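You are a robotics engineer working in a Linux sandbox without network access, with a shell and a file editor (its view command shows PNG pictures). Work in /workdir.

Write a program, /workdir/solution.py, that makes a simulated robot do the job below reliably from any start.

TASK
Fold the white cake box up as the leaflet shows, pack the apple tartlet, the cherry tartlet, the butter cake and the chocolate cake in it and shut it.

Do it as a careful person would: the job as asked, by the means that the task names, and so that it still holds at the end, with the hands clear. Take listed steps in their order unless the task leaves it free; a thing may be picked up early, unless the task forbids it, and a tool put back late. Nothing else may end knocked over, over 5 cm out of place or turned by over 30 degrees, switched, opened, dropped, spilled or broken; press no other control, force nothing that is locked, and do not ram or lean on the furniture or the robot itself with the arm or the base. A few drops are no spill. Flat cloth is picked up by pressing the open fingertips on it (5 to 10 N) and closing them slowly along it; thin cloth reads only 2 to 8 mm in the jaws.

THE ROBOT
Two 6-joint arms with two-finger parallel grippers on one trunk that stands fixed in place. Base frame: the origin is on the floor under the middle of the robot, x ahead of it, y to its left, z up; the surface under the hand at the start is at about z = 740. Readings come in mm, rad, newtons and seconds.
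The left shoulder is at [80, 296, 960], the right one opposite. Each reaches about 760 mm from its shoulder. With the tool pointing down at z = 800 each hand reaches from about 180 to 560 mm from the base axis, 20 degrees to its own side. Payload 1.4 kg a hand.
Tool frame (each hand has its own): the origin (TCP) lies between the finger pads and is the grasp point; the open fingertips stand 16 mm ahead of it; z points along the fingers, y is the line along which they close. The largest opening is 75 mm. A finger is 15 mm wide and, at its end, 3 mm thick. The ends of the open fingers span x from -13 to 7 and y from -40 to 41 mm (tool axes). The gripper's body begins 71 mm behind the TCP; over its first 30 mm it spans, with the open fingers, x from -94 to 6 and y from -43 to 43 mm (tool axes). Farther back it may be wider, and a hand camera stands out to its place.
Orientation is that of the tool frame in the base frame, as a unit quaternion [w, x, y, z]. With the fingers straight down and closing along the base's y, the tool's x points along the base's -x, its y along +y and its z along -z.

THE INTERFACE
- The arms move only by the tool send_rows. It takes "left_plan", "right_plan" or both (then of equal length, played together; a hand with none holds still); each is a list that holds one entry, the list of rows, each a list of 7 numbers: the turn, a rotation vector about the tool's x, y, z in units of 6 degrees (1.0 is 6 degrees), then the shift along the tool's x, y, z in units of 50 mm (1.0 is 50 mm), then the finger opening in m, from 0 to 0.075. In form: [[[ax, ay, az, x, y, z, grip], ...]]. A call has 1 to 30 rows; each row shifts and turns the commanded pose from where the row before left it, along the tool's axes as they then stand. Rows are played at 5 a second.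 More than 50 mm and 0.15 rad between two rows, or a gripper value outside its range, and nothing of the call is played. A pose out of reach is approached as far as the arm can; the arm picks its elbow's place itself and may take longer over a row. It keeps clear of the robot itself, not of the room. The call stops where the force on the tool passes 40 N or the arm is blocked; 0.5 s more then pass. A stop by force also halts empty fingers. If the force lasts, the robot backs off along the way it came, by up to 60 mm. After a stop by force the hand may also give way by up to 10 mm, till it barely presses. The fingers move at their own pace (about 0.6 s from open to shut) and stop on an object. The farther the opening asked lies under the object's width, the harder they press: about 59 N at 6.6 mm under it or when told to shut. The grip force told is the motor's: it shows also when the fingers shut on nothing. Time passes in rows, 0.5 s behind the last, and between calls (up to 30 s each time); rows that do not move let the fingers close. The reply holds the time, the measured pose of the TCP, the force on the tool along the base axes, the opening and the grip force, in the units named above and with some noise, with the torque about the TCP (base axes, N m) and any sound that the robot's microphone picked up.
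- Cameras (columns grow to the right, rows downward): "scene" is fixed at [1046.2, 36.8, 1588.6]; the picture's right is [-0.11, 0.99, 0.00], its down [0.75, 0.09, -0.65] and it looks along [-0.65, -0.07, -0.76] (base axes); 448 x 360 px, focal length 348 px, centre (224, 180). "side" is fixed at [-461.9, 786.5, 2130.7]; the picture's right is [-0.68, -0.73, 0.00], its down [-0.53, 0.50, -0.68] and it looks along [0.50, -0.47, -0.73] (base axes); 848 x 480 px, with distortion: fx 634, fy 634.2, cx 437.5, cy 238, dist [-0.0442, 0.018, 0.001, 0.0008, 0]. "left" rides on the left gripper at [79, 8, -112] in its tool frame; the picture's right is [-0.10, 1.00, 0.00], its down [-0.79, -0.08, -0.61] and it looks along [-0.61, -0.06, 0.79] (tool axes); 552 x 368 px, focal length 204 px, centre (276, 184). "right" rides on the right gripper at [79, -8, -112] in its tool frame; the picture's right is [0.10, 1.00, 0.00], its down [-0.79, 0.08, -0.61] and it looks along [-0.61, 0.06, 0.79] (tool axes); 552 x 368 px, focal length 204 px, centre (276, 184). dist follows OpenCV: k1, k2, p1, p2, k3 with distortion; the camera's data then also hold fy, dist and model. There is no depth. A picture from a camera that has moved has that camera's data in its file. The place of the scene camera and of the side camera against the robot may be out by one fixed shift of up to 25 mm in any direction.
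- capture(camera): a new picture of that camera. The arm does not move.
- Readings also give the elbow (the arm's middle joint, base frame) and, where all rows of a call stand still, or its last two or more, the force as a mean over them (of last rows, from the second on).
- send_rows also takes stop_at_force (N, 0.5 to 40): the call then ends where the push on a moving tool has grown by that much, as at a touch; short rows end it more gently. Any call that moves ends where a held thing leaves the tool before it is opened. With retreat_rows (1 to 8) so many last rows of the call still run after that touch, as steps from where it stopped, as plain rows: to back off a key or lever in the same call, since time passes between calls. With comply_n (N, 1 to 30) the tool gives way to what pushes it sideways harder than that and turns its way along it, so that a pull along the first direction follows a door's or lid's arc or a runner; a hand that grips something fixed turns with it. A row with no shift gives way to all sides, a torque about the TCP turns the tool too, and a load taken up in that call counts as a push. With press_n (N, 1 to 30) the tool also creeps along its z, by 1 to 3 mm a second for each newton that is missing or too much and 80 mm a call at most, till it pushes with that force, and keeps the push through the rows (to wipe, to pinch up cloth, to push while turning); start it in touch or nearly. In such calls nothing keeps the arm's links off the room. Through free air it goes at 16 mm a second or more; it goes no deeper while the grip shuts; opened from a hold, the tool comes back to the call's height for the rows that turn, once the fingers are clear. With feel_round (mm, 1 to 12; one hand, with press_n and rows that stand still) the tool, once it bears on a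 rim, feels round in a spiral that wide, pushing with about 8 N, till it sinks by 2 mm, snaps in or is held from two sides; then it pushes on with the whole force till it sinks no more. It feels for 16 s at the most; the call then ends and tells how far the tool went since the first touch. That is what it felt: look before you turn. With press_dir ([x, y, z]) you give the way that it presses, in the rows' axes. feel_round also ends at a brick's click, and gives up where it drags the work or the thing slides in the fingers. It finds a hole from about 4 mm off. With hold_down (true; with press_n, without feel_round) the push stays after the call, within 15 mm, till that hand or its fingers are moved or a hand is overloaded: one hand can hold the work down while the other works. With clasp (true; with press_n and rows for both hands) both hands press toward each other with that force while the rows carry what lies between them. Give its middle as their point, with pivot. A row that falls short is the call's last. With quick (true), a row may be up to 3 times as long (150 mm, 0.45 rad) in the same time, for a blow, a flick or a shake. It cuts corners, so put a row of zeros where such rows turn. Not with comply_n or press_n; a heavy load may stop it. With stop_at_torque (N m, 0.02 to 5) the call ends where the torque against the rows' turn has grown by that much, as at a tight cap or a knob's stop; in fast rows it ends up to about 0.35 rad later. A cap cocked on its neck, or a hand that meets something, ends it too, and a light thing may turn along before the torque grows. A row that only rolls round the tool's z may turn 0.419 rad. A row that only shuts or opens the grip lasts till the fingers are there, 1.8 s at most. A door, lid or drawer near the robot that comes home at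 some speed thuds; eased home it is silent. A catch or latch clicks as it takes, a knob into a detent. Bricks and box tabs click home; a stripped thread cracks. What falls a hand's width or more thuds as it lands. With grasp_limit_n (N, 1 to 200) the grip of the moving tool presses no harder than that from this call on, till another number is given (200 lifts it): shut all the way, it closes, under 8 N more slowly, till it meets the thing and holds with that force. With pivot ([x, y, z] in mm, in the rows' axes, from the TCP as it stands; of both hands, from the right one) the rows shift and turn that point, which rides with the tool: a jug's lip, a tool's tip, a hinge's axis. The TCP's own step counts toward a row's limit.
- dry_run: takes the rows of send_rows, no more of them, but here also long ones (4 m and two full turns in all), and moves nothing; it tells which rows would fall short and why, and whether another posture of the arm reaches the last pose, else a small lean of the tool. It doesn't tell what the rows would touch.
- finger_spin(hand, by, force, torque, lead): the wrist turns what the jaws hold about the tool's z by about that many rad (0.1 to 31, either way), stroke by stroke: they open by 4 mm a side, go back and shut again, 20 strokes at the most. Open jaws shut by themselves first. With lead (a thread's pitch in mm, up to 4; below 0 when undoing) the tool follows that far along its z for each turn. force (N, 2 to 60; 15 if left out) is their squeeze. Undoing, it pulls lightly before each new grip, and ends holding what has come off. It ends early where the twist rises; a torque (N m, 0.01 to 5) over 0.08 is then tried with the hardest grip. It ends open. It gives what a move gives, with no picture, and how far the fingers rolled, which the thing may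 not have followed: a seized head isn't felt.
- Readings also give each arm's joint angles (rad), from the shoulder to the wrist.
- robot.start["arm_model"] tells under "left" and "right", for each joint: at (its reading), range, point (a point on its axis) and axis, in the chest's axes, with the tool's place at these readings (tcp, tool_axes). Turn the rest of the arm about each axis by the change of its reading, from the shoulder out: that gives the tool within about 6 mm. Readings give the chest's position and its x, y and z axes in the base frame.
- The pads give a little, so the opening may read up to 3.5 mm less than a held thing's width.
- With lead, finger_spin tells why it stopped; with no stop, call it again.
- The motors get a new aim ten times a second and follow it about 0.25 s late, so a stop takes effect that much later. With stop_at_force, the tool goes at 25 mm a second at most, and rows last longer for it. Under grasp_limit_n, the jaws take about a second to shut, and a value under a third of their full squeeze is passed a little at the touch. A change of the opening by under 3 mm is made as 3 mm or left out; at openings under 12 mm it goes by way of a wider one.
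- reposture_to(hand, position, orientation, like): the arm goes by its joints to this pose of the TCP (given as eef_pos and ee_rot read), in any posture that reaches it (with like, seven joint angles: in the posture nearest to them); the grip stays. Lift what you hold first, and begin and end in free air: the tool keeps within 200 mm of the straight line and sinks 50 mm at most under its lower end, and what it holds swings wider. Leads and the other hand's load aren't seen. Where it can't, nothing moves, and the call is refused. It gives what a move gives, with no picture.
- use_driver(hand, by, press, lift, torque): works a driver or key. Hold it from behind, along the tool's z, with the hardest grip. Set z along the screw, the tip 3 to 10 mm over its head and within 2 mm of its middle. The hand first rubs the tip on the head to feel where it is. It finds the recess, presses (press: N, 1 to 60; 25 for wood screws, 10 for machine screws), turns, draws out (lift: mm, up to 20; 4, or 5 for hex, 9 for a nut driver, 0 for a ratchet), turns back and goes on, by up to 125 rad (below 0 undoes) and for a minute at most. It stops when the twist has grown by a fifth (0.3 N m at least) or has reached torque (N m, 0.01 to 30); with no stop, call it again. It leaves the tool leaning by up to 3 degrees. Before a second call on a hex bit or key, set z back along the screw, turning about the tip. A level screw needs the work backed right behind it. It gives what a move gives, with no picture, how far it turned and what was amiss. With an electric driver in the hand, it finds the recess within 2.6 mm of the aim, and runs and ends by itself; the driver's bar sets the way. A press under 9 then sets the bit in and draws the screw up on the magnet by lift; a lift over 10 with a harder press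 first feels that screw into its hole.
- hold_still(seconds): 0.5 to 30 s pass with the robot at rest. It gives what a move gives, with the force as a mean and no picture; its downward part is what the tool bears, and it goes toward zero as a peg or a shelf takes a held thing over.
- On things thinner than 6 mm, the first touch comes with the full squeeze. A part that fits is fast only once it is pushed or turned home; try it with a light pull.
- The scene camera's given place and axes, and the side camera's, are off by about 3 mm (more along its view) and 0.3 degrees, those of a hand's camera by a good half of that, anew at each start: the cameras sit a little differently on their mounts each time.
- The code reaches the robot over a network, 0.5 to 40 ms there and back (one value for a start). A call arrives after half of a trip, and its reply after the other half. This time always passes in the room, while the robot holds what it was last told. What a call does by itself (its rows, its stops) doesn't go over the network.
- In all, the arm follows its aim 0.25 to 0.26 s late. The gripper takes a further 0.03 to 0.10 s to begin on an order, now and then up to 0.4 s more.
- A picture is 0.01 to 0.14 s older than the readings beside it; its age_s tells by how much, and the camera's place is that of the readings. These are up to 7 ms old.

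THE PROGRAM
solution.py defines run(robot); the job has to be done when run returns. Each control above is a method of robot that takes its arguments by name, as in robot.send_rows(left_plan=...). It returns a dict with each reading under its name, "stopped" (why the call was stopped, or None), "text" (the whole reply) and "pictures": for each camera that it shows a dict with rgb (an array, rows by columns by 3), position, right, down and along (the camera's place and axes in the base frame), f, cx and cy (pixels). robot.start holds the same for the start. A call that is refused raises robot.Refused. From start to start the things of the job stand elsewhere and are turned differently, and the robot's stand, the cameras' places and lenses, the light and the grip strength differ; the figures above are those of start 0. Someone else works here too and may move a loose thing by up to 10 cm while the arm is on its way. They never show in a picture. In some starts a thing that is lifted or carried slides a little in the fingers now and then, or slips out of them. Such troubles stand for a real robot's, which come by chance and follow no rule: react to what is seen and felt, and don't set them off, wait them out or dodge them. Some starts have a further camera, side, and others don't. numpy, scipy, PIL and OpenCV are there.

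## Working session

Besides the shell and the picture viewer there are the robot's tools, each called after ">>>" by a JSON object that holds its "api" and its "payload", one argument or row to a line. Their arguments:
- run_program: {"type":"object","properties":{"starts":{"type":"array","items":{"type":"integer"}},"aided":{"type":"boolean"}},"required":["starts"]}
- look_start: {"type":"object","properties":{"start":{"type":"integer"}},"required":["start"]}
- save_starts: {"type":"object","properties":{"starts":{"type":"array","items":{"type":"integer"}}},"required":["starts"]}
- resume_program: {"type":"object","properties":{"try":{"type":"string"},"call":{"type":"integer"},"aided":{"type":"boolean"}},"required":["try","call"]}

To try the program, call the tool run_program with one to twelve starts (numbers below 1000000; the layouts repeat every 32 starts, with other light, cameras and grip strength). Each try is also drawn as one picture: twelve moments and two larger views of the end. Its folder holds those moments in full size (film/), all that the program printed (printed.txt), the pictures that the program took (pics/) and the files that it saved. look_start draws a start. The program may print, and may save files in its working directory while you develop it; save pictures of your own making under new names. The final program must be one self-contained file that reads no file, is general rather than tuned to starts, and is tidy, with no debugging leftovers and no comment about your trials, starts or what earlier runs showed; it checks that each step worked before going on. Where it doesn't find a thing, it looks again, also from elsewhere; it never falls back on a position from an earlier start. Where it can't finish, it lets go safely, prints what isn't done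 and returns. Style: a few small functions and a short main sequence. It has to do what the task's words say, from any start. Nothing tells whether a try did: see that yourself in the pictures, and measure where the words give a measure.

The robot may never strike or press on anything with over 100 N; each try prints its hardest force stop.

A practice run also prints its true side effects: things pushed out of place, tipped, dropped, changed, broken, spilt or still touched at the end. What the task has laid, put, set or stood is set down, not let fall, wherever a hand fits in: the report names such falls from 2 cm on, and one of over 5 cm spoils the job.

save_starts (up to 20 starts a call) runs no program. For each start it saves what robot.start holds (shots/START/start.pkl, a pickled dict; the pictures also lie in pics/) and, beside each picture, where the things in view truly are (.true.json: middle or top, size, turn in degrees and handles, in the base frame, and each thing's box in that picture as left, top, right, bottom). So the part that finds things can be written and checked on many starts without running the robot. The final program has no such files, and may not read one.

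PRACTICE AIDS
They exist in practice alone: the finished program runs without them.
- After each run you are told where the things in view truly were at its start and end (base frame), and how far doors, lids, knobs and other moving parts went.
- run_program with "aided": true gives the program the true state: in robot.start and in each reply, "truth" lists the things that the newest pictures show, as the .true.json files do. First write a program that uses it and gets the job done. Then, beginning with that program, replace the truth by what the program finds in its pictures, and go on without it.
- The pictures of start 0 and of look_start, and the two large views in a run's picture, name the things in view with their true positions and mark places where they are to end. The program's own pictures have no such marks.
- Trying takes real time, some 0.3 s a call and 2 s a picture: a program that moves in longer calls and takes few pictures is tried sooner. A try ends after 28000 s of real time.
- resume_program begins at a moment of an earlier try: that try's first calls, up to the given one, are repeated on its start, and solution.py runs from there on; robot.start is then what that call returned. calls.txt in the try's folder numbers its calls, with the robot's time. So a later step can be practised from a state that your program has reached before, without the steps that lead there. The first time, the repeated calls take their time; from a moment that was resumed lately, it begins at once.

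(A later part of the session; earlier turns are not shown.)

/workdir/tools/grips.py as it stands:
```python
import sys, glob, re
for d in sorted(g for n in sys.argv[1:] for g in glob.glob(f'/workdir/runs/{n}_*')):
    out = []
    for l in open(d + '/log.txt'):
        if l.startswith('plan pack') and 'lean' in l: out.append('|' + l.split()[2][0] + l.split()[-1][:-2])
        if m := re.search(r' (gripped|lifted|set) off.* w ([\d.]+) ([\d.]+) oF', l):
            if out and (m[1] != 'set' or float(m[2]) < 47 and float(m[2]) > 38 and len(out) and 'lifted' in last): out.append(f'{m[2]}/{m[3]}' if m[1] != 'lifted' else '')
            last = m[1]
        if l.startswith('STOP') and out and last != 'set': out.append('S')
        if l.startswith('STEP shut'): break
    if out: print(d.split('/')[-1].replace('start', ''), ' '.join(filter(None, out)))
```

```bash
cd /workdir; for f in $(grep -l "would meet" runs/0{58,59,66,73}*/log.txt); do echo "== $f"; grep -n -B2 -A1 "would meet" $f | grep -v "^--" | sed -E 's/ off \[.*//' | cut -c1-120; done; cat src/i_pack.py src/j_shut.py
```

```text
== runs/058_start416/log.txt
27- 50 edge
28- 52 top
29:SHORT row 1 (row 1: the arm would meet the other arm; short by 3.0 mm
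30-TROUBLE an arm was stopped
== runs/058_start453/log.txt
325-   cakes [('appl', array([-38.,  31.,  12.]), 0), ('cher', array([ 31., -30.,  12.]), 0), ('butt', array([38., 34., 
326-plan pack left [ 317. -273.  766.] [-35. -28.  21.] lean 42.0
327:SHORT row 20 (row 20: the arm would meet the other arm; short by 15.0 mm
328-TROUBLE the left arm was stopped on its way
340-RESYNC right [-0.8  1.1 -0.  -1.  -0.8 -0.5]
341-  cake
342:SHORT row 12 (row 12: the arm would meet the robot's body; short by 4.0 mm
343-TROUBLE an arm was stopped
344:SHORT row 6 (row 6: the arm would meet the robot's body; short by 5.0 mm
345-RESYNC right [ 0.2  0.1 -1.3  1.2  0.2  0.4]
355-plan pack right [ 316. -273.  766.] [-35. -28.  21.] lean 35.0
356-  cake
357:SHORT row 12 (row 12: the arm would meet the robot's body; short by 5.0 mm
358-TROUBLE an arm was stopped
359:SHORT row 6 (row 6: the arm would meet the robot's body; short by 7.0 mm
360-  look637 136 151 336 [-0.1 -0.3 -0.1  0.  -0.1  0.2] rfe:82~1/90 bac:9~3/32 fla:46~3/61 lid:36~4/4 
== runs/058_start527/log.txt
46-  look85 155 155 225 [-0.5  0.3  1.3 -0.3  0.3 -0.2] rs:13~1/14 
47-  look88 186 191 261 [-1.4  0.3 -1.2 -0.2  0.  -0. ]  
48:SHORT row 5 (row 5: the arm would meet the robot's body; short by 11.0 mm
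49-TROUBLE an arm was stopped
== runs/059_start1127/log.txt
108-plan fold the left back ear ('left', np.float64(3.8)) ('right', np.float64(0.0))
109-  look197 125 140 178 [ 1.2  3.1  1.7  0.1  0.1 -0.2] ls:87~1/83 
110:SHORT row 13 (row 13: the arm would meet the robot's body; short by 4.0 mm
111-TROUBLE an arm was stopped
== runs/059_start416/log.txt
51-SAVED 086 at call 86
52-plan bend the left side ('left', 3.0) ('right', np.float64(1.0))
53:SHORT row 12 (row 12: the arm would meet the other arm; short by 6.0 mm
54-TROUBLE the right arm was stopped on its way
== runs/059_start901/log.txt
86- 147 pinched
87- 149 bent
88:SHORT row 5 (row 5: the arm would meet the other arm; short by 9.0 mm
89-TROUBLE an arm was stopped
90:SHORT row 1 (row 1: the arm would meet the other arm; short by 3.0 mm
91-RESYNC right [-0.4  0.4 -1.1  1.2 -0.5 -0.2]
== runs/059_start987/log.txt
52-plan bend the left side ('left', 1.0) ('right', np.float64(1.0))
53-  look88 166 183 234 [-0.8 -1.1  1.3 -0.1  0.5 -0.1] rbe:-2~2/-5 
54:SHORT row 13 (row 13: the arm would meet the robot's body; short by 7.0 mm
55-TROUBLE an arm was stopped
64-plan bend the left side ('left', 1.0) ('right', np.float64(1.0))
65-  look106 154 173 230 [-1.  -0.1  0.2  0.   0.2  0. ] lfe:2~7/0 
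66:SHORT row 13 (row 13: the arm would meet the robot's body; short by 8.0 mm
67-TROUBLE an arm was stopped
75-plan bend the left side ('left', 1.0) ('right', np.float64(1.0))
76-  look123 155 170 243 [-0.7 -0.4 -0.5  0.   0.   0.1] lfe:1~7/0 
77:SHORT row 13 (row 13: the arm would meet the robot's body; short by 9.0 mm
78-TROUBLE an arm was stopped
86-plan bend the left side ('left', 1.0) ('right', np.float64(1.0))
87-  look140 155 168 242 [-0.9  0.4  0.8 -0.1  0.  -0. ] rbe:-1~2/-5 lfe:2~7/0 
88:SHORT row 13 (row 13: the arm would meet the robot's body; short by 9.0 mm
89-TROUBLE an arm was stopped
97-plan bend the left side ('left', 1.0) ('right', np.float64(1.0))
98-  look157 157 171 242 [-0.4  0.3  0.2 -0.   0.2 -0. ] ls:13~2/11 rbe:-1~2/-5 lfe:3~8/0 
99:SHORT row 13 (row 13: the arm would meet the robot's body; short by 9.0 mm
100-TROUBLE an arm was stopped
354-   cakes [('appl', array([-31.,  29.,  12.]), 0), ('cher', array([-224.,   49.,   17.]), 0), ('butt', array([ 157., 
355-plan pack right [297. 181. 766.] [-35. -28.  21.] lean 20.0
356:SHORT row 12 (row 12: the arm would meet the other arm; short by 4.0 mm
357-TROUBLE the right arm was stopped on its way
367-plan pack the cakes
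368-plan pack right [297. 180. 766.] [-35. -28.  21.] lean 20.0
369:SHORT row 5 (row 5: the arm would meet the other arm; short by 8.0 mm
370-TROUBLE the right arm was stopped on its way
== runs/066_start1224/log.txt
136- 268 down
137- 270 squeezed
138:SHORT row 3 (row 3: the arm would meet the other arm; short by 10.0 mm
139-TROUBLE an arm was stopped
== runs/073_start1748/log.txt
141- 272 down
142- 274 squeezed
143:SHORT row 3 (row 3: the arm would meet the other arm; short by 15.0 mm
144-TROUBLE an arm was stopped
145:SHORT row 1 (row 1: the arm would meet the other arm; short by 16.0 mm
146-  look285 2 6 349 none
== runs/073_start1916/log.txt
121-plan fold the left back ear ('left', np.float64(8.8)) ('right', np.float64(1.0))
122-  look242 163 183 309 [ 4.  -0.6  0.8  0.1 -0.1 -0.1] rs:88~1/84 
123:SHORT row 2 (row 2: the arm would meet the robot's body; short by 11.0 mm
124-RESYNC left [ 0.2  1.2 -4.4  2.8 -0.3 -0.1]


BERTHS = [(-35, 31, 21), (35, 31, 21), (-35, -28, 21), (35, -28, 21)]
CAKE = np.array([(17 * np.cos(a), 17 * np.sin(a), -9) for a in np.radians(range(0, 360, 60))])


def packed(rig):
    """The tops of the cakes that are in the box, in its frame, and of those still to be set. Till all are in, one that is off its berth has to move first."""
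    tops = np.array(spot_cakes(rig))
    local = apply(inv(rig.box), tops)
    inside = np.all(np.abs(local[:, :2]) < (78, 62), 1)
    done = inside if inside.all() else cdist(local, BERTHS).min(1) < 16
    return list(local[done]), [*tops[inside & ~done], *tops[~inside]]


def cake_blocks(tops):
    return [block(on_table(*top[:2], yaw), (-24, -14, 0), (24, 14, top[2] - TABLE)) for top in tops for yaw in (0, 60, 120)]


def gripping(arm, top, lean, width, scene, press=0):
    """Ways for the fingers to stand on either side of a cake, leaned that much about the line along which they close."""
    for yaw in range(-105, 106, 15):
        T = tool_at(top - (15 - lean / 12) * Z, arm.leaning(top, lean, yaw, yaw), TIP + (lean / 4.5 - 5) * X)
        yield arm, abs(yaw) / 40, [(pose(up * Z) @ T, width, scene, -press * (up == 0) * Z) for up in (TABLE + 78 - top[2], 25, 0)], top


def packing(rig, inside, outside, least):
    """For each cake outside: what stands round it, the way to take it, and the way to set it in the box with the same lean."""
    inside, scene, boards, plans = [apply(rig.box, top) for top in inside], rig.scene(['floor']), rig.low, []
    for k, top in enumerate(outside):
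        rig.low, ways = cake_blocks(inside + outside[k + 1:]), []
        berths = [berth for berth in apply(rig.box, BERTHS) if all(np.linalg.norm((berth - other)[:2]) > 42 for other in inside)]
        for arm, lean in itertools.product(rig.arms, (0, 10, 20, 28, 35, 42)):
            for score, take in rig.ranked(gripping(arm, top, lean, 75, scene, 10))[:1]:
                sets = ((arm, cost + n / 2, *rest) for n, berth in enumerate(berths) for _, cost, *rest in gripping(arm, berth, lean, 60, scene))
                ways += [(min(score, 12) + 2 * other - lean / 10, take, put) for other, put in rig.ranked(sets, least=least)[:1]]
        if ways:
            plans.append((rig.low, *max(ways, key=lambda way: way[0])[1:]))
            inside.append(plans[-1][2][3])
    rig.low = boards
    return len(plans) == len(outside) and plans


def cake_near(view, top):
    seen = min((seen for *_, seen in view.cakes(top)), key=lambda seen: np.linalg.norm(seen - top), default=top + 99); log('  cake off', seen - top)
    if np.linalg.norm(seen - top) > 28:
        raise Trouble('a cake is not where it was')
    return seen


def take(rig, option):
    """Come over a cake, look where it is, feel how high it stands, grip it lightly and lift it."""
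    arm, _, ((above, *_), _, (T, *_)), top = option
    rig.make_room(rig.other(arm))
    rig.travel(arm, above, 75)
    rig.go(arm, pose(32 * Z) @ T, step=10)
    view = rig.snap(arm); note_cake(rig, view, top)
    seen, presses = cake_near(view, top), np.r_[np.zeros(9), 2, 4, 6, 7, 7]
    rig.move(arm, [pose(seen - top + up * Z) @ T for up in (32, 32, 32, 26, 20, 14, 9, 5, 1, -2, -3, -3, -3, -3)], push=np.outer(presses, -Z))
    fingers = arm.balls(arm.q, arm.width)[0]
    seen = cake_near(view, np.r_[seen[:2], np.min(fingers[:, 2] - fingers[:, 3]) + CAKE_HEIGHT]); log('  felt top', seen[2] - top[2])
    T = pose(seen - top + Z) @ T
    rig.move(arm, [pose(up * Z) @ T for up in (0, 2, 4, 2, 0, 0)]); peek(rig, 'round', arm)
    rig.move(arm, [T] * 8, 0, grasp_limit_n=LIGHT); peek(rig, 'gripped', arm)
    if not 38 < arm.width < 56:
        raise Trouble('missed a cake')
    arm.load, arm.source = np.c_[apply(inv(T), seen + CAKE), np.full(len(CAKE), 9)], T
    rig.go(arm, pose((seen - top) * (1, 1, 0)) @ above, step=8); peek(rig, 'lifted', arm)


def carry(rig, arm, T):
    """Take a cake straight across if that way is free."""
    way = arm.joints(np.array(line(arm.true(arm.aim), T, 20)))
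    if rig.margin(arm, way, arm.width, rig.scene(), rig.body(rig.other(arm))).min() > 0:
        rig.go(arm, T, step=20)
    else:
        rig.travel(arm, T)


def set_down(rig, arm, T):
    rig.move(arm, [pose(up * Z) @ T for up in (54, 47, 40, 33, 26, 19, 12, 7, 3, 1, 0, -1)]); peek(rig, 'set', arm)
    arm.load = NO_LOAD
    rig.move(arm, [T] * 3 + line(T, pose(60 * Z) @ T, 8), 60); peek(rig, 'left', arm)


def pack(rig, _):
    """Set each cake that is still outside on a free part of the box's floor, and count them again."""
    inside, outside = packed(rig)
    plans = arrange(rig, 'pack the cakes', lambda least: packing(rig, inside, outside, least), [(390, 0, -75), (400, 0, -15)])
    box, boards = rig.box, rig.low
    for rig.low, grasp, (arm, _, stations, berth) in plans:
        log('plan pack', arm.name, grasp[3].round(), apply(inv(box), berth).round(), 'lean', np.degrees(np.arccos(-stations[0][0][2, 2])))
        take(rig, grasp)
        carry(rig, arm, rig.box @ inv(box) @ stations[0][0])
        rig.look(arm); peek(rig, 'over', arm)
        set_down(rig, arm, rig.box @ inv(box) @ stations[-1][0]); log('   cakes', true_cakes(rig))
    rig.low = boards
    rig.angles['cakes'] = len(packed(rig)[0])


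LID = 'back', 'lid', 'flap', 'right wing', 'left wing', 'right back ear', 'left back ear'
BEAK = turn(X, 45) @ np.c_[Y, X, -Z]
CUP, POKE = 50, 27  # How far from their creases the lid and the flap are pushed.
CAUGHT = 85.5  # With the lid's edge below this height, the flap reaches behind the front wall.
AJAR, FED = {'back': 90, 'lid': 58}, ({'back': 86, 'lid': 66, 'flap': 104}, {'lid': 83})


def cupping(state, lean, flip, spare=0):
    """The open hand with one fingertip on the lid and, once that is well over, the other behind the back wall: pose, opening, lever."""
    F = panel_poses(np.eye(4), state)['lid']
    over, angle = np.interp(state['back'] + state['lid'], (95, 130), (0, 1)), np.radians(max(state['lid'], 55))
    lever, span = 118 + over * (CUP - 118), (CUP * np.sin(angle) + 2, CUP * np.cos(angle) + 15)
    R = turn(X, -np.degrees(np.arctan2(span[1], span[0] + over * spare))) @ facing(Y, -Z, lean, flip)
    width = min(np.hypot(*span) + spare, 75)
    return tool_at(apply(F, [0, 120.7 + lever, -SKIN - 5 * abs(R[2, 0])]), R, TIP - flip * width / 2 * Y), width, lever


def shutting(rig, lids, flaps):
    """Ways to bring the lid over and down."""
    states = lids + flaps[::3]
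    scenes = {k: rig.scene(LID, **states[k]) for k in np.linspace(0, len(states) - 1, 8).astype(int)}
    for arm, lean, flip in itertools.product(rig.arms, (0, -12, 12, -24, 24), (1, -1)):
        stations = [(*cupping(states[k], lean, flip, 28 * (k < len(lids)))[:2], scenes[k]) for k in scenes]
        stations = [(pose([0, 30, up]) @ stations[0][0], *stations[0][1:]) for up in (45, 0)] + stations
        yield arm, abs(lean) / 3, [(rig.box @ T, *rest) for T, *rest in stations], (lean, flip)


def poking(state, rest):
    """The shut fingers, set steeper than they rest, with their foremost corner against the flap."""
    F = panel_poses(np.eye(4), state)['flap']
    return tool_at(apply(F, [0, 259 + POKE, -SKIN]), rest[:3, :3] @ turn(Y, -20), [6, 0, 16])


def tucking(rig, lids, flaps):
    """Ways for the shut fingers to lie on the front wall while the lid comes over, and then to push the flap in."""
    scenes = [rig.scene(DOUBLE, **state) for state in lids[::5]]
    for arm, swivel in itertools.product(rig.arms, (0, 10, -10, 20, -20)):
        T = tool_at([0, -70.5, 48], turn(Z, swivel) @ BEAK, [-10, 0, 10])
        stations = [(pose([0, -20, 40]) @ T, scenes[0])] + [(pose(6 * Z) @ T, scene) for scene in scenes]
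        stations += [(pose([0, -20, 45]) @ poking(flaps[0], T), scenes[-1])]
        stations += [(poking(state, T), rig.scene(('lid', 'flap', *DOUBLE), **state)) for state in flaps[::5]]
        yield arm, abs(swivel) / 4, [(rig.box @ T, 0, scene) for T, scene in stations], T


def bring_over(rig, arm, style, lids):
    """Push the back wall up and the lid over, with as much force as the fingertip turns out to need, and set the other behind the wall."""
    start, more = cupping(lids[0], *style, 28)[0], 0
    steer(rig, arm, [(pose([0, y, z]) @ start, NO_PUSH, 75) for y, z in ((30, 30), (30, 15), (30, 0), (20, 0), (10, 0))])
    for part in [*np.array_split(lids, 4), lids[-1:]]:
        rows = []
        for state in part:
            T, width, lever = cupping(state, *style, 28)
            normal = panel_poses(np.eye(4), state)['lid'][:3, 2]
            moment = 200 * min(1, 0.2 + (state['back'] + state['lid'] - lids[0]['back'] - lids[0]['lid']) / 40)
            rows.append((T, (moment / (lever + 47 * (state['back'] < 90)) + more) * normal, width))
        steer(rig, arm, rows)
        more = np.clip(more + 0.6 * arm.lag(rig.box[:3, :3] @ normal), -2, 3); log('   more', more)
    peek(rig, 'over', arm)
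    steer(rig, arm, [(T, rows[-1][1], width) for T, width, _ in (cupping(state, *style, spare) for spare in (20, 13, 8, 4, 0, 0))])
    rig.angles = state; peek(rig, 'cupped', arm)


def rim_height(rig, arm):
    """Look how the lid stands, and tell how high its front edge is."""
    rig.search(arm, ['lid', 'flap'], [])
    return apply(panel_poses(np.eye(4), rig.angles)['lid'], 259 * Y)[2]


def feed_in(rig, arm, style, helper, rest):
    """One hand pushes the flap in while the other lowers the lid; both learn the forces that keep them on their ways.
    Tells whether the flap has got behind the front wall."""
    square_to = lambda panel, state: panel_poses(np.eye(4), state)[panel][:3, 2]
    rig.travel(helper, rig.box @ pose([0, -20, 45]) @ poking({**rig.angles, **AJAR}, rest))
    for _ in range(2):
        T, width, _ = cupping(AJAR, *style)
        rig.go(arm, rig.box @ T, width, rig.box[:3, :3] @ (2 * square_to('lid', AJAR)), step=4)
        rig.angles = {**rig.angles, **AJAR}
        rim_height(rig, helper)
    seen, B, heavier, more = rig.angles, rig.box[:3, :3], np.zeros(3), np.zeros(3)
    ahead, slack, states = np.clip(AJAR['lid'] - seen['lid'], -6, 6), arm.lag(B @ square_to('lid', seen)), sweep(seen, *FED, step=2)
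    steer(rig, helper, [(pose([0, -by, 2.5 * by]) @ poking(seen, rest), NO_PUSH) for by in (14, 10, 7, 4, 2)]); peek(rig, f'touch {slack:.1f}', helper)

    def rows(state, fade=1, off=0, up=0):
        poke = 160 / POKE * (state['flap'] - seen['flap']) / (max(105, seen['flap'] / KEEPS) - seen['flap']) * square_to('flap', state) + more
        push = np.interp(state['flap'] + state['lid'], (160, 180), (2, 4)) * square_to('lid', state) + heavier
        T, width, _ = cupping({'back': 90, 'lid': state['back'] + state['lid'] - 90 + ahead}, *style)
        return ((rig.box @ T, width, B @ [0, min(push[1], -0.7 * fade * poke[1]), push[2]]),
                (rig.box @ pose([0, -off, up]) @ poking(state, rest), 0, fade * B @ poke))

    def play(steps):
        rig.together({hand: tuple(zip(*column)) for hand, column in zip((arm, helper), zip(*steps))})

    rim = np.inf
    for n, part in enumerate(np.array_split(states, 12) + [states[-1:] * 2] * 4):
        play([rows(state) for state in part])
        rig.angles, down = part[-1], square_to('lid', part[-1]); peek(rig, f'flap {more} {heavier} {brief({k: part[-1][k] for k in LID[:3]}).replace("=", ":")}', helper)
        if n >= 11:
            before, rim = rim, rim_height(rig, helper); log('   rim', rim)
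            # The fingers may come to lie on the front wall and keep the lid from sinking further.
            if rim < 79 or before - 1 < rim < CAUGHT:
                break
        heavier += 0.5 * (arm.lag(B @ down) - slack) * down
        more += [0, *(0.5 * helper.lag(B @ way) for way in (Y, Z))] if n < 11 else [0, 0.7, -0.7]
    up = max(0, apply(helper.true(), TIP)[2] - apply(helper.true(helper.aim), TIP)[2])
    play([rows(states[-1], fade, off, up) for fade, off in ((0.6, 0), (0.3, 2), (0, 5), (0, 12), (0, 20), (0, 30))]); peek(rig, 'out', helper)
    return min(rim, rim_height(rig, helper)) < CAUGHT and (rig.angles['flap'] > 68 or rig.doubt['flap'] > 5)


def close_lid(rig):
    """Bring the lid over while the box is held by its front wall, feed the flap in and press the lid home."""
    lids = sweep({'lid': 0, **rig.angles}, {'back': 90, 'lid': max(8, rig.angles.get('lid', 0))}, AJAR, step=4)
    flaps = sweep(lids[-1], *FED, step=3)
    plan = lambda least: best_pair(rig, shutting(rig, lids, flaps), lambda _: tucking(rig, lids, flaps), least)
    (arm, _, stations, style), (helper, _, posts, rest) = arrange(rig, 'shut the lid', plan, [(390, 0, 0), (460, 0, 0)])
    rig.make_room(arm)
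    rig.travel(helper, *posts[0][:2])
    rig.look(helper)
    steer(rig, helper, [(pose(up * Z) @ rest, NO_PUSH) for up in (30, 20, 12, 6, 2)] + [(rest, -force * Z) for force in (2, 5, 8, 10)]); peek(rig, 'holding', helper)
    rig.travel(arm, *stations[0][:2])
    bring_over(rig, arm, style, lids)
    steer(rig, helper, [(rest, -5 * Z)] + [(pose([0, y, z]) @ rest, NO_PUSH) for y, z in ((0, 0), (0, 5), (-15, 8), (-30, 8), (-45, 8))])
    if not any(feed_in(rig, arm, style, helper, rest) for _ in range(3)):
        raise Trouble('the flap does not go in')
    T = pose([0, 16, 2]) @ rest
    rig.go(helper, rig.box @ pose([0, -45, 45]) @ T)
    steer(rig, helper, [(pose([0, y, z]) @ T, -force * Z) for y, z, force in (
        (-20, 45, 0), (0, 45, 0), (0, 35, 0), (0, 26, 1), (0, 18, 3), (0, 10, 4), (0, 4, 5), (0, 0, 7), (0, 0, 12))]); peek(rig, 'home', helper)
    rig.go(arm, backed(arm.true(arm.aim), 50), 75)
    rig.wait(8)
    steer(rig, helper, [(pose(z * Z) @ T, -force * Z) for z, force in ((0, 8), (0, 4), (0, 0), (5, 0), (15, 0), (30, 0), (50, 0))]); peek(rig, 'shut', helper)


def shut(rig, lid):
    """Shut the box and look at it. A lid whose flap is already in only needs pressing."""
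    if rig.angles.get('back', 0) + rig.angles.get(lid, 0) < 158:
        close_lid(rig)
    else:
        press_home(rig, lid, -45, 12, LID + DOUBLE)
    rig.angles.update(back=88, lid=93, flap=86)
    survey(rig, LID[:3])
```

```bash
cd /workdir; python3 tools/grips.py 073 | cut -c1-200; grep -n -A14 "STEP pack" runs/073_start1648/log.txt | sed -E 's/oF \[[^]]*\] \| .*//' | cut -c1-200 | head -5; grep -n -B8 -A3 "TROUBLE an arm" runs/073_start1648/log.txt | sed -E 's/oF \[[^]]*\] \| .*//' | cut -c1-220
```

```text
073_1257 |l0 41.4/7.1 42.2/7.5 |l10 45.2/3.9 45.2/3.5 |r20 44.1/4.7 44.1/4.5 |r20 44.1/4.0 44.1/4.6
073_1602 |l0 45.0/4.0 45.0/3.8 |l10 46.8/2.7 46.8/3.1 |r20 45.0/3.7 45.0/3.7 |r20 43.9/4.2 43.9/4.5
073_1648 |l0 45.2/4.7 45.2/5.0 |l10 48.4/1.3 S |l20 44.2/6.2 44.2/6.5 |r20 44.7/4.0 44.7/3.6 |r10 44.8/4.3 44.8/4.0
073_1681 |l0 46.2/4.0 46.2/3.0 |l0 45.1/4.7 45.1/3.9 |l20 45.1/4.2 45.1/4.1 |r42 43.8/4.6 43.8/4.3 |r20 43.8/4.0 43.8/4.0
073_1715 |l0 47.3/3.1 |l20 45.2/4.7 45.2/5.0 |r10 46.1/2.1 46.1/2.1 |r20 44.7/3.2 44.7/3.5
073_1782 |l0 46.4/2.2 46.4/2.7 |l20 44.8/3.1 44.8/2.9 |r10 44.8/3.7 44.6/3.6 |r20 44.8/3.3 44.8/3.2
073_1816 |l0 44.9/3.0 44.9/3.5 |l10 46.2/2.1 46.2/1.5 |r20 44.7/2.9 44.7/3.2 |r10 44.4/2.8 44.4/3.3
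073_1849 |l0 45.3/3.6 45.3/3.9 |l20 44.9/5.0 44.9/4.9 |r20 44.9/2.6 44.7/2.8 |r10 43.8/2.5 43.8/3.3
073_1882 |l0 47.8/2.4 44.0/4.9 |l10 46.4/2.9 46.4/2.8 |r20 44.8/3.3 44.8/3.2 |r20 43.5/5.3 43.5/5.5
073_1916 |l0 46.7/3.3 46.7/1.5 |l20 44.8/4.0 44.8/3.7 |r20 44.8/2.7 44.8/2.8 |r20 39.7/12.0 39.7/6.2
073_1951 |l0 46.4/3.0 46.4/2.6 |l20 45.2/4.3 45.2/3.7 |l20 45.2/3.8 45.2/3.3 |r20 44.8/3.0 44.8/3.0 |r10 44.8/2.8 44.8/3.6
255:STEP pack cakes 1114.4
256-SAVED 493 at call 493
257-cakes seen (0.6, array([365., 251.])) (0.51, array([322., 327.])) (0.88, array([ 311., -387.])) (0.6, array([ 392., -382.]))
258-plan pack the cakes
259-plan pack left [322. 327. 766.] [-35.  31.  21.] lean 0.0
271-plan pack left [365. 251. 766.] [-35. -28.  21.] lean 10.0
272-  cake off [0.  4.5 0. ]
273-  cake off [ 0.  -1.5  0. ]
274-  felt top -1.3
275- 528 round off [ 0.5 -0.6 -1.4] [-0.3 -0.2 -0.4] F [-1.1 -0.8  0.8] w 75.0 0.0 
276- 530 gripped off [ 1.3 -0.4 -2.3] [-0.3 -0.3 -0.4] F [-0.1 -0.7  0.8] w 48.4 1.3 
277- 532 lifted off [ 2.  -0.1 -2.2] [-0.3 -0.2 -0.3] F [-0.1 -0.2 -0.8] w 48.4 1.9 
278-STOP stopped in row 6 (left hand): the held thing left the tool; the commanded pose is now the measured one
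279:TROUBLE an arm was stopped
280-  look538 104 127 309 [-1.   1.1  1.8  0.1  0.4 -0.4] fla:67~2/0 
281-  look540 153 160 203 [ 1.2 -1.7 -2.1  0.1 -0.1  0.3]  
282-  look545 154 167 354 [-0.5  1.   1.2 -0.1 -0.1  0.2]  
```

```bash
cd /workdir; for r in 1681 1951; do echo "== $r"; grep -n -B7 -A12 "TROUBLE the box is not as" runs/073_start$r/log.txt | sed -E 's/oF \[[^]]*\] \|/|/' | cut -c1-250; done
```

```text
== 1681
279-  cake off [1.5 3.  0. ]
280-  cake off [0. 0. 0.]
281-  felt top -1.8
282- 557 round off [-1.9 -4.3  1.5] [-0.7  0.3 -0.4] F [-0.6 -0.7  0.1] w 74.5 0.1 | [485.  75. 741. -22.   0.] bac=36.3 fla=53.5 inn=90.3 lbe=91.3 lfe=89.6 ls=89.3 lw=94.8 lid=8.8
283- 559 gripped off [-2.6 -4.9  0.4] [-0.8  0.6 -0.2] F [-0.3  0.3  2.5] w 46.2 4.0 | [485.  75. 741. -22.   0.] bac=36.3 fla=53.5 inn=90.3 lbe=91.3 lfe=89.6 ls=89.3 lw=94.8 lid=8.8
284- 561 lifted off [ 0.7 -2.9  1.5] [-0.4 -0.2 -0.2] F [-0.1 -0.6 -1.6] w 46.2 2.9 | [485.  75. 741. -22.   0.] bac=36.3 fla=53.5 lbe=91.3 lfe=89.6 ls=89.3 lw=94.8 lid=8.8 top=88.8
285-  look565 2 5 288 none
286:TROUBLE the box is not as expected
287- 569 set off [-1.6 -4.6  1.3] [-0.6  0.  -0.1] F [-0.2  0.4  2. ] w 46.2 3.0 | [485.  75. 741. -22.   0.] bac=36.3 fla=53.5 inn=90.3 lbe=91.3 lfe=89.6 ls=89.3 lw=94.8 lid=8.8
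288- 571 left off [ 0.2 -2.7  0.8] [-0.5 -0.2 -0.1] F [ 0.1 -0.4 -0.8] w 60.2 0.2 | [485.  75. 741. -22.   0.] bac=36.3 fla=53.5 lbe=91.3 lfe=89.6 ls=89.3 lw=94.8 lid=8.8 top=88.8
289-RESYNC left [ 0.7 -0.2  0.1  0.4 -0.4  0.6]
290-  look575 0 7 350 none
291-  look575 169 225 415 [-6.5 -1.2 -1.   0.  -0.7  0.5]  
292-  look577 145 161 189 [ 1.9 -2.9 -3.2  0.  -0.4  0.4] fla:65~2/54 
293-  look582 146 168 293 [ 2.5  1.8  3.5  0.  -0.2  0.2] bac:43~1/36 
294-  look584 236 274 454 [-1.4  0.5  0.4  0.2 -0.   0.2] bac:43~1/36 fla:63~1/54 
295-survey [482.   73.9 -22.3] [485.  75. 741. -22.   0.] low 2 tall 4
296-STEP pack cakes 1368.5
297-SAVED 586 at call 586
298-cakes seen (0.57, array([318., 276.])) (0.42, array([234., 342.])) (0.55, array([263., 342.])) (0.62, array([ 426., -326.])) (0.85, array([ 372., -265.]))
== 1951
248-  cake off [1.5 0.  0. ]
249-  felt top -0.6
250- 497 round off [ 1.   0.6 -0.4] [ 0.1 -0.5  0.2] F [-0.5 -0.4  0.4] w 74.9 0.0 | [428. -19. 741. -49.   0.] bac=40.9 fla=58.9 lbe=89.2 ls=89.2 lw=91.0 lid=14.4 rbe=88.8 rw=94.8
251- 499 gripped off [ 0.7  0.3 -1.8] [ 0.  -0.4  0.1] F [-1.6 -0.5  0.6] w 45.2 4.3 | [428. -19. 741. -49.   0.] bac=40.9 fla=58.9 lbe=89.2 ls=89.2 lw=91.0 lid=14.4 rbe=88.8 rw=94.8
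252- 501 lifted off [-2.9 -2.4 -4.3] [-0.4  0.   0.2] F [-0.3 -0.  -1.7] w 45.2 3.5 | [428. -19. 741. -49.   0.] bac=40.9 fla=58.9 lbe=89.2 ls=89.2 lw=91.0 lid=14.4 rbe=88.8 rw=94.8
253-RESYNC left [-0.3 -0.4  1.5 -0.7 -0.6  0. ]
254-  look506 25 30 213 none
255:TROUBLE the box is not as expected
256- 510 set off [ 1.9 -0.4  1.9] [-0.2 -0.4  0.2] F [0.2 0.4 0.8] w 45.2 3.7 | [428. -19. 741. -49.   0.] bac=40.9 fla=58.9 lbe=89.2 ls=89.2 lw=91.0 lid=14.4 rbe=88.8 rw=94.8
257- 512 left off [1.7 0.1 0.8] [ 0.3 -0.6  0.4] F [ 0.1 -0.3 -1.1] w 60.4 0.1 | [428. -19. 741. -49.   0.] bac=40.9 fla=58.9 lbe=89.2 ls=89.2 lw=91.0 lid=14.4 rbe=88.8 rw=94.8
258-  look516 137 169 300 [ 0.9 -1.4 -0.8  0.   0.3 -0.3] fla:69~2/0 
259-  look518 174 183 227 [ 1.2 -1.1 -1.6  0.1 -0.1  0.3]  
260-  look523 172 190 365 [ 2.   2.3  2.8 -0.  -0.1  0.1] fla:69~2/59 
261-  look525 61 78 199 [-1.5 -0.5 -1.1  0.1 -0.2 -0. ] bac:51~1/41 fla:69~2/59 
262-survey [417.1 -21.5 -49.3] [428. -19. 741. -49.   0.] low 2 tall 4
263-STEP pack cakes 1203.0
264-SAVED 527 at call 527
265-cakes seen (0.62, array([375., -12.])) (0.37, array([449.,  73.])) (0.59, array([442., 290.])) (0.68, array([ 332., -245.])) (0.88, array([ 414., -224.]))
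266-plan pack the cakes
267-plan pack left [442. 290. 766.] [35. 31. 21.] lean 20.0
```

```bash
cd /workdir; grep -A60 -m1 "STEP bend right" runs/073_start1257/log.txt | sed -E 's/\[[^]]*\] F/F/' | cut -c1-230 | head -75; echo; grep -A22 -m1 "STEP bend right" runs/073_start1602/log.txt | sed -E 's/\[[^]]*\] F/F/' | cut -c1-230
```

```text
STEP bend right side 158.8
SAVED 065 at call 65
plan bend the right side ('right', 4.8) ('left', np.float64(7.1))
  look70 125 126 188 [ 0.6  1.4  2.1 -0.2 -0.1 -0.4] rs:23~2/29 
  look75 170 173 220 [-3.2 -0.2 -1.7 -0.1  0.2 -0.2]  
   felt -0.7
 78 edge off [-15.4  -3.2   2.8] F [ 1.  -2.4  0. ] w 44.8 1.0 oF [ 0.2 -0.1 21.6] | [407. -30. 741. -47.   0.] ls=9.2 rs=34.6
   at 56.0 force 4.3 lag -0.6
   at 88.0 force 4.3 lag -0.5
   at 112.0 force 4.3 lag 0.9
   at 132.0 force 4.8 lag 1.4
   at 156.0 force 6.4 lag -0.5
 84 bent 6.1 off [ 24.4   2.4 -13.5] F [5.3 1.6 1.9] w 44.8 2.3 oF [ 0.6  0.8 20.4] | [406. -19. 741. -41.   0.] ls=9.2 rs=69.6
 89 set off [-0.3 -0.9 -2.3] F [-0.6 -0.3  0. ] w 44.5 0.1 oF [ 0.4 -0.3 -0.4] | [405. -17. 742. -40.   0.] ls=9.2 rs=39.3
  inspect left 32.8
  look93 116 121 136 [-5.9  4.  11.1 -0.4 -7.   2.8] rs:32~2/39 rfe:0~1/0 rbe:5~1/0 
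  inspect right 24.0
  look98 137 155 325 [ 1.5  0.3  0.2  0.2 -0.1 -0.3] rs:57~3/39 rfe:0~2/0 rbe:-4~4/0 
TROUBLE only 57.4
STEP bend right side 251.0
SAVED 098 at call 98
plan bend the right side ('right', 3.8) ('left', np.float64(7.0))
  look103 110 123 179 [ 0.7  1.1 -0.9  0.2  0.1 -0.1] rs:59~3/39 rbe:-4~4/0 
  look108 130 141 266 [ 0.1  1.2  1.9  0.1  0.1 -0.3] rs:59~3/39 rbe:-4~4/0 
   felt 2.2
 111 edge off [-6.4 -2.5 -0.2] F [ 1.4  2.6 -1.1] w 44.5 0.0 oF [-1.3  0.8 21.6] | [405. -17. 741. -40.   0.] ls=9.2 rs=14.3
   at 88.0 force 4.3 lag -4.2
   at 112.0 force 4.3 lag -6.3
   at 132.0 force 3.8 lag -5.8
   at 156.0 force 6.4 lag -6.0
 116 bent 3.8 off [-15.2 -15.8 -14.5] F [0.8 0.6 1.8] w 44.5 0.2 oF [-0.6  0.8 21. ] | [405. -17. 741. -40.   0.] ls=9.2 rs=14.3
 121 set off [-0.4 -1.7 -4.3] F [ 0.3 -0.9 -0.7] w 44.5 0.0 oF [ 2.1 -0.3 -0.9] | [405. -17. 742. -40.   0.] ls=9.2 rs=14.3
  inspect left 33.2
  look125 131 133 143 [-1.3 -0.1  2.4 -0.  -0.3  0.2] rs:12~1/14 rfe:-0~1/0 rbe:2~1/0 
  inspect right 24.1
  look129 166 172 307 [ 1.6  1.1  1.7  0.   0.  -0.2] rs:12~2/14 rfe:-1~1/0 rbe:1~1/0 
TROUBLE only 12.0
STEP bend right side 336.6
SAVED 129 at call 129
plan bend the right side ('right', 3.8) ('left', np.float64(6.9))
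  look133 118 121 176 [ 0.4  1.1  0.2  0.   0.  -0.3]  
  look138 191 208 272 [-0.6  0.6  0.8  0.   0.  -0. ]  
   felt -0.7
 141 edge off [-9.5 -0.7  3.9] F [ 2.4  1.1 -0.4] w 44.8 0.8 oF [-1.3 -0.2 21.7] | [405. -17. 741. -40.   0.] ls=9.2 rs=26.3
   at 56.0 force 4.3 lag -0.9
   at 88.0 force 4.3 lag 0.2
   at 112.0 force 4.4 lag 1.3
   at 132.0 force 5.2 lag 1.9
   at 132.0 force 6.4 lag 1.7
   at 132.0 force 7.4 lag 1.3
   at 156.0 force 6.4 lag -0.1
 149 bent 6.3 off [ 28.2   1.9 -13.9] F [ 5.5 -0.2  1.5] w 44.8 3.0 oF [-1.3  0.9 20.9] | [404. -10. 741. -37.   0.] ls=9.3 rs=69.8
 154 set off [ 2.9 -1.3 -3.1] F [-0.2 -0.2 -0.7] w 44.5 0.0 oF [ 0.7  0.3 -1.6] | [402. -10. 742. -37.   0.] ls=9.3 rs=38.4
  inspect left 25.0
  look158 141 144 149 [-1.9  2.1  6.3  0.4 -3.2  1.4] rs:32~2/38 rfe:1~2/0 rbe:5~2/0 
  inspect right 24.6
  look162 145 149 308 [ 1.9  0.5  0.1 -0.   0.  -0.4] rs:46~5/38 rfe:-2~4/0 rbe:-6~5/0 
TROUBLE only 46.3
STEP bend right side 422.6
SAVED 162 at call 162
plan bend the right side ('right', 3.8) ('left', np.float64(6.8))

STEP bend right side 224.2
SAVED 096 at call 96
plan bend the right side ('right', 9.5) ('left', np.float64(5.3))
  look101 135 141 256 [-1.5  2.5  2.8 -0.1  0.3 -0.1]  
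  look105 182 187 240 [-2.   0.9 -0.  -0.   0.1 -0.2]  
   felt -0.4
 108 edge off [-3.8 -7.8 -1.2] F [ 3.  -0.3 -1.1] w 45.2 1.1 oF [ 0.4  0.5 22.8] | [411.  53. 741. -72.   0.] ls=9.9 rs=27.0
   at 56.0 force 4.3 lag -0.5
   at 88.0 force 4.3 lag 0.5
   at 112.0 force 4.6 lag 1.4
   at 132.0 force 5.5 lag -0.5
   at 156.0 force 6.4 lag -1.5
 114 bent 5.5 off [ 24.4 -23.1 -17.2] F [ 8.5 -6.8 13.4] w 45.2 1.8 oF [ 0.2  0.3 23.5] | [402.  59. 741. -77.   0.] ls=9.9 rs=69.6
 119 set off [ 0.6  0.4 -1.2] F [-0.6 -0.6  0.3] w 45.0 0.0 oF [-0.6 -1.5 -0.9] | [401.  59. 742. -78.   0.] ls=9.9 rs=38.0
  inspect left 26.8
  look122 120 124 150 [ 7.   8.4  9.8  0.1  3.5 -3.3] rs:59~4/38 rfe:7~2/-0 rbe:2~7/0 
  inspect left 26.4
  look124 154 157 186 [-5.6  2.5  1.8 -0.   0.5 -0.4] rs:57~4/38 rfe:3~5/0 rbe:-2~3/0 
  inspect left 20.7
  look126 148 161 303 [ 0.4 -0.2  1.2  0.1  0.  -0.2] rs:38~3/38 rfe:1~2/0 rbe:-3~6/0 
TROUBLE the right side is not to be seen
  look132 215 215 298 [ 1.   1.9  1.3 -0.   0.  -0.1] rs:42~2/38 rfe:1~8/-0 rbe:-2~2/0 
  look135 162 167 167 [ 3.  -0.  -1.4  0.1  0.1  0.2] rfe:1~2/-0 
```

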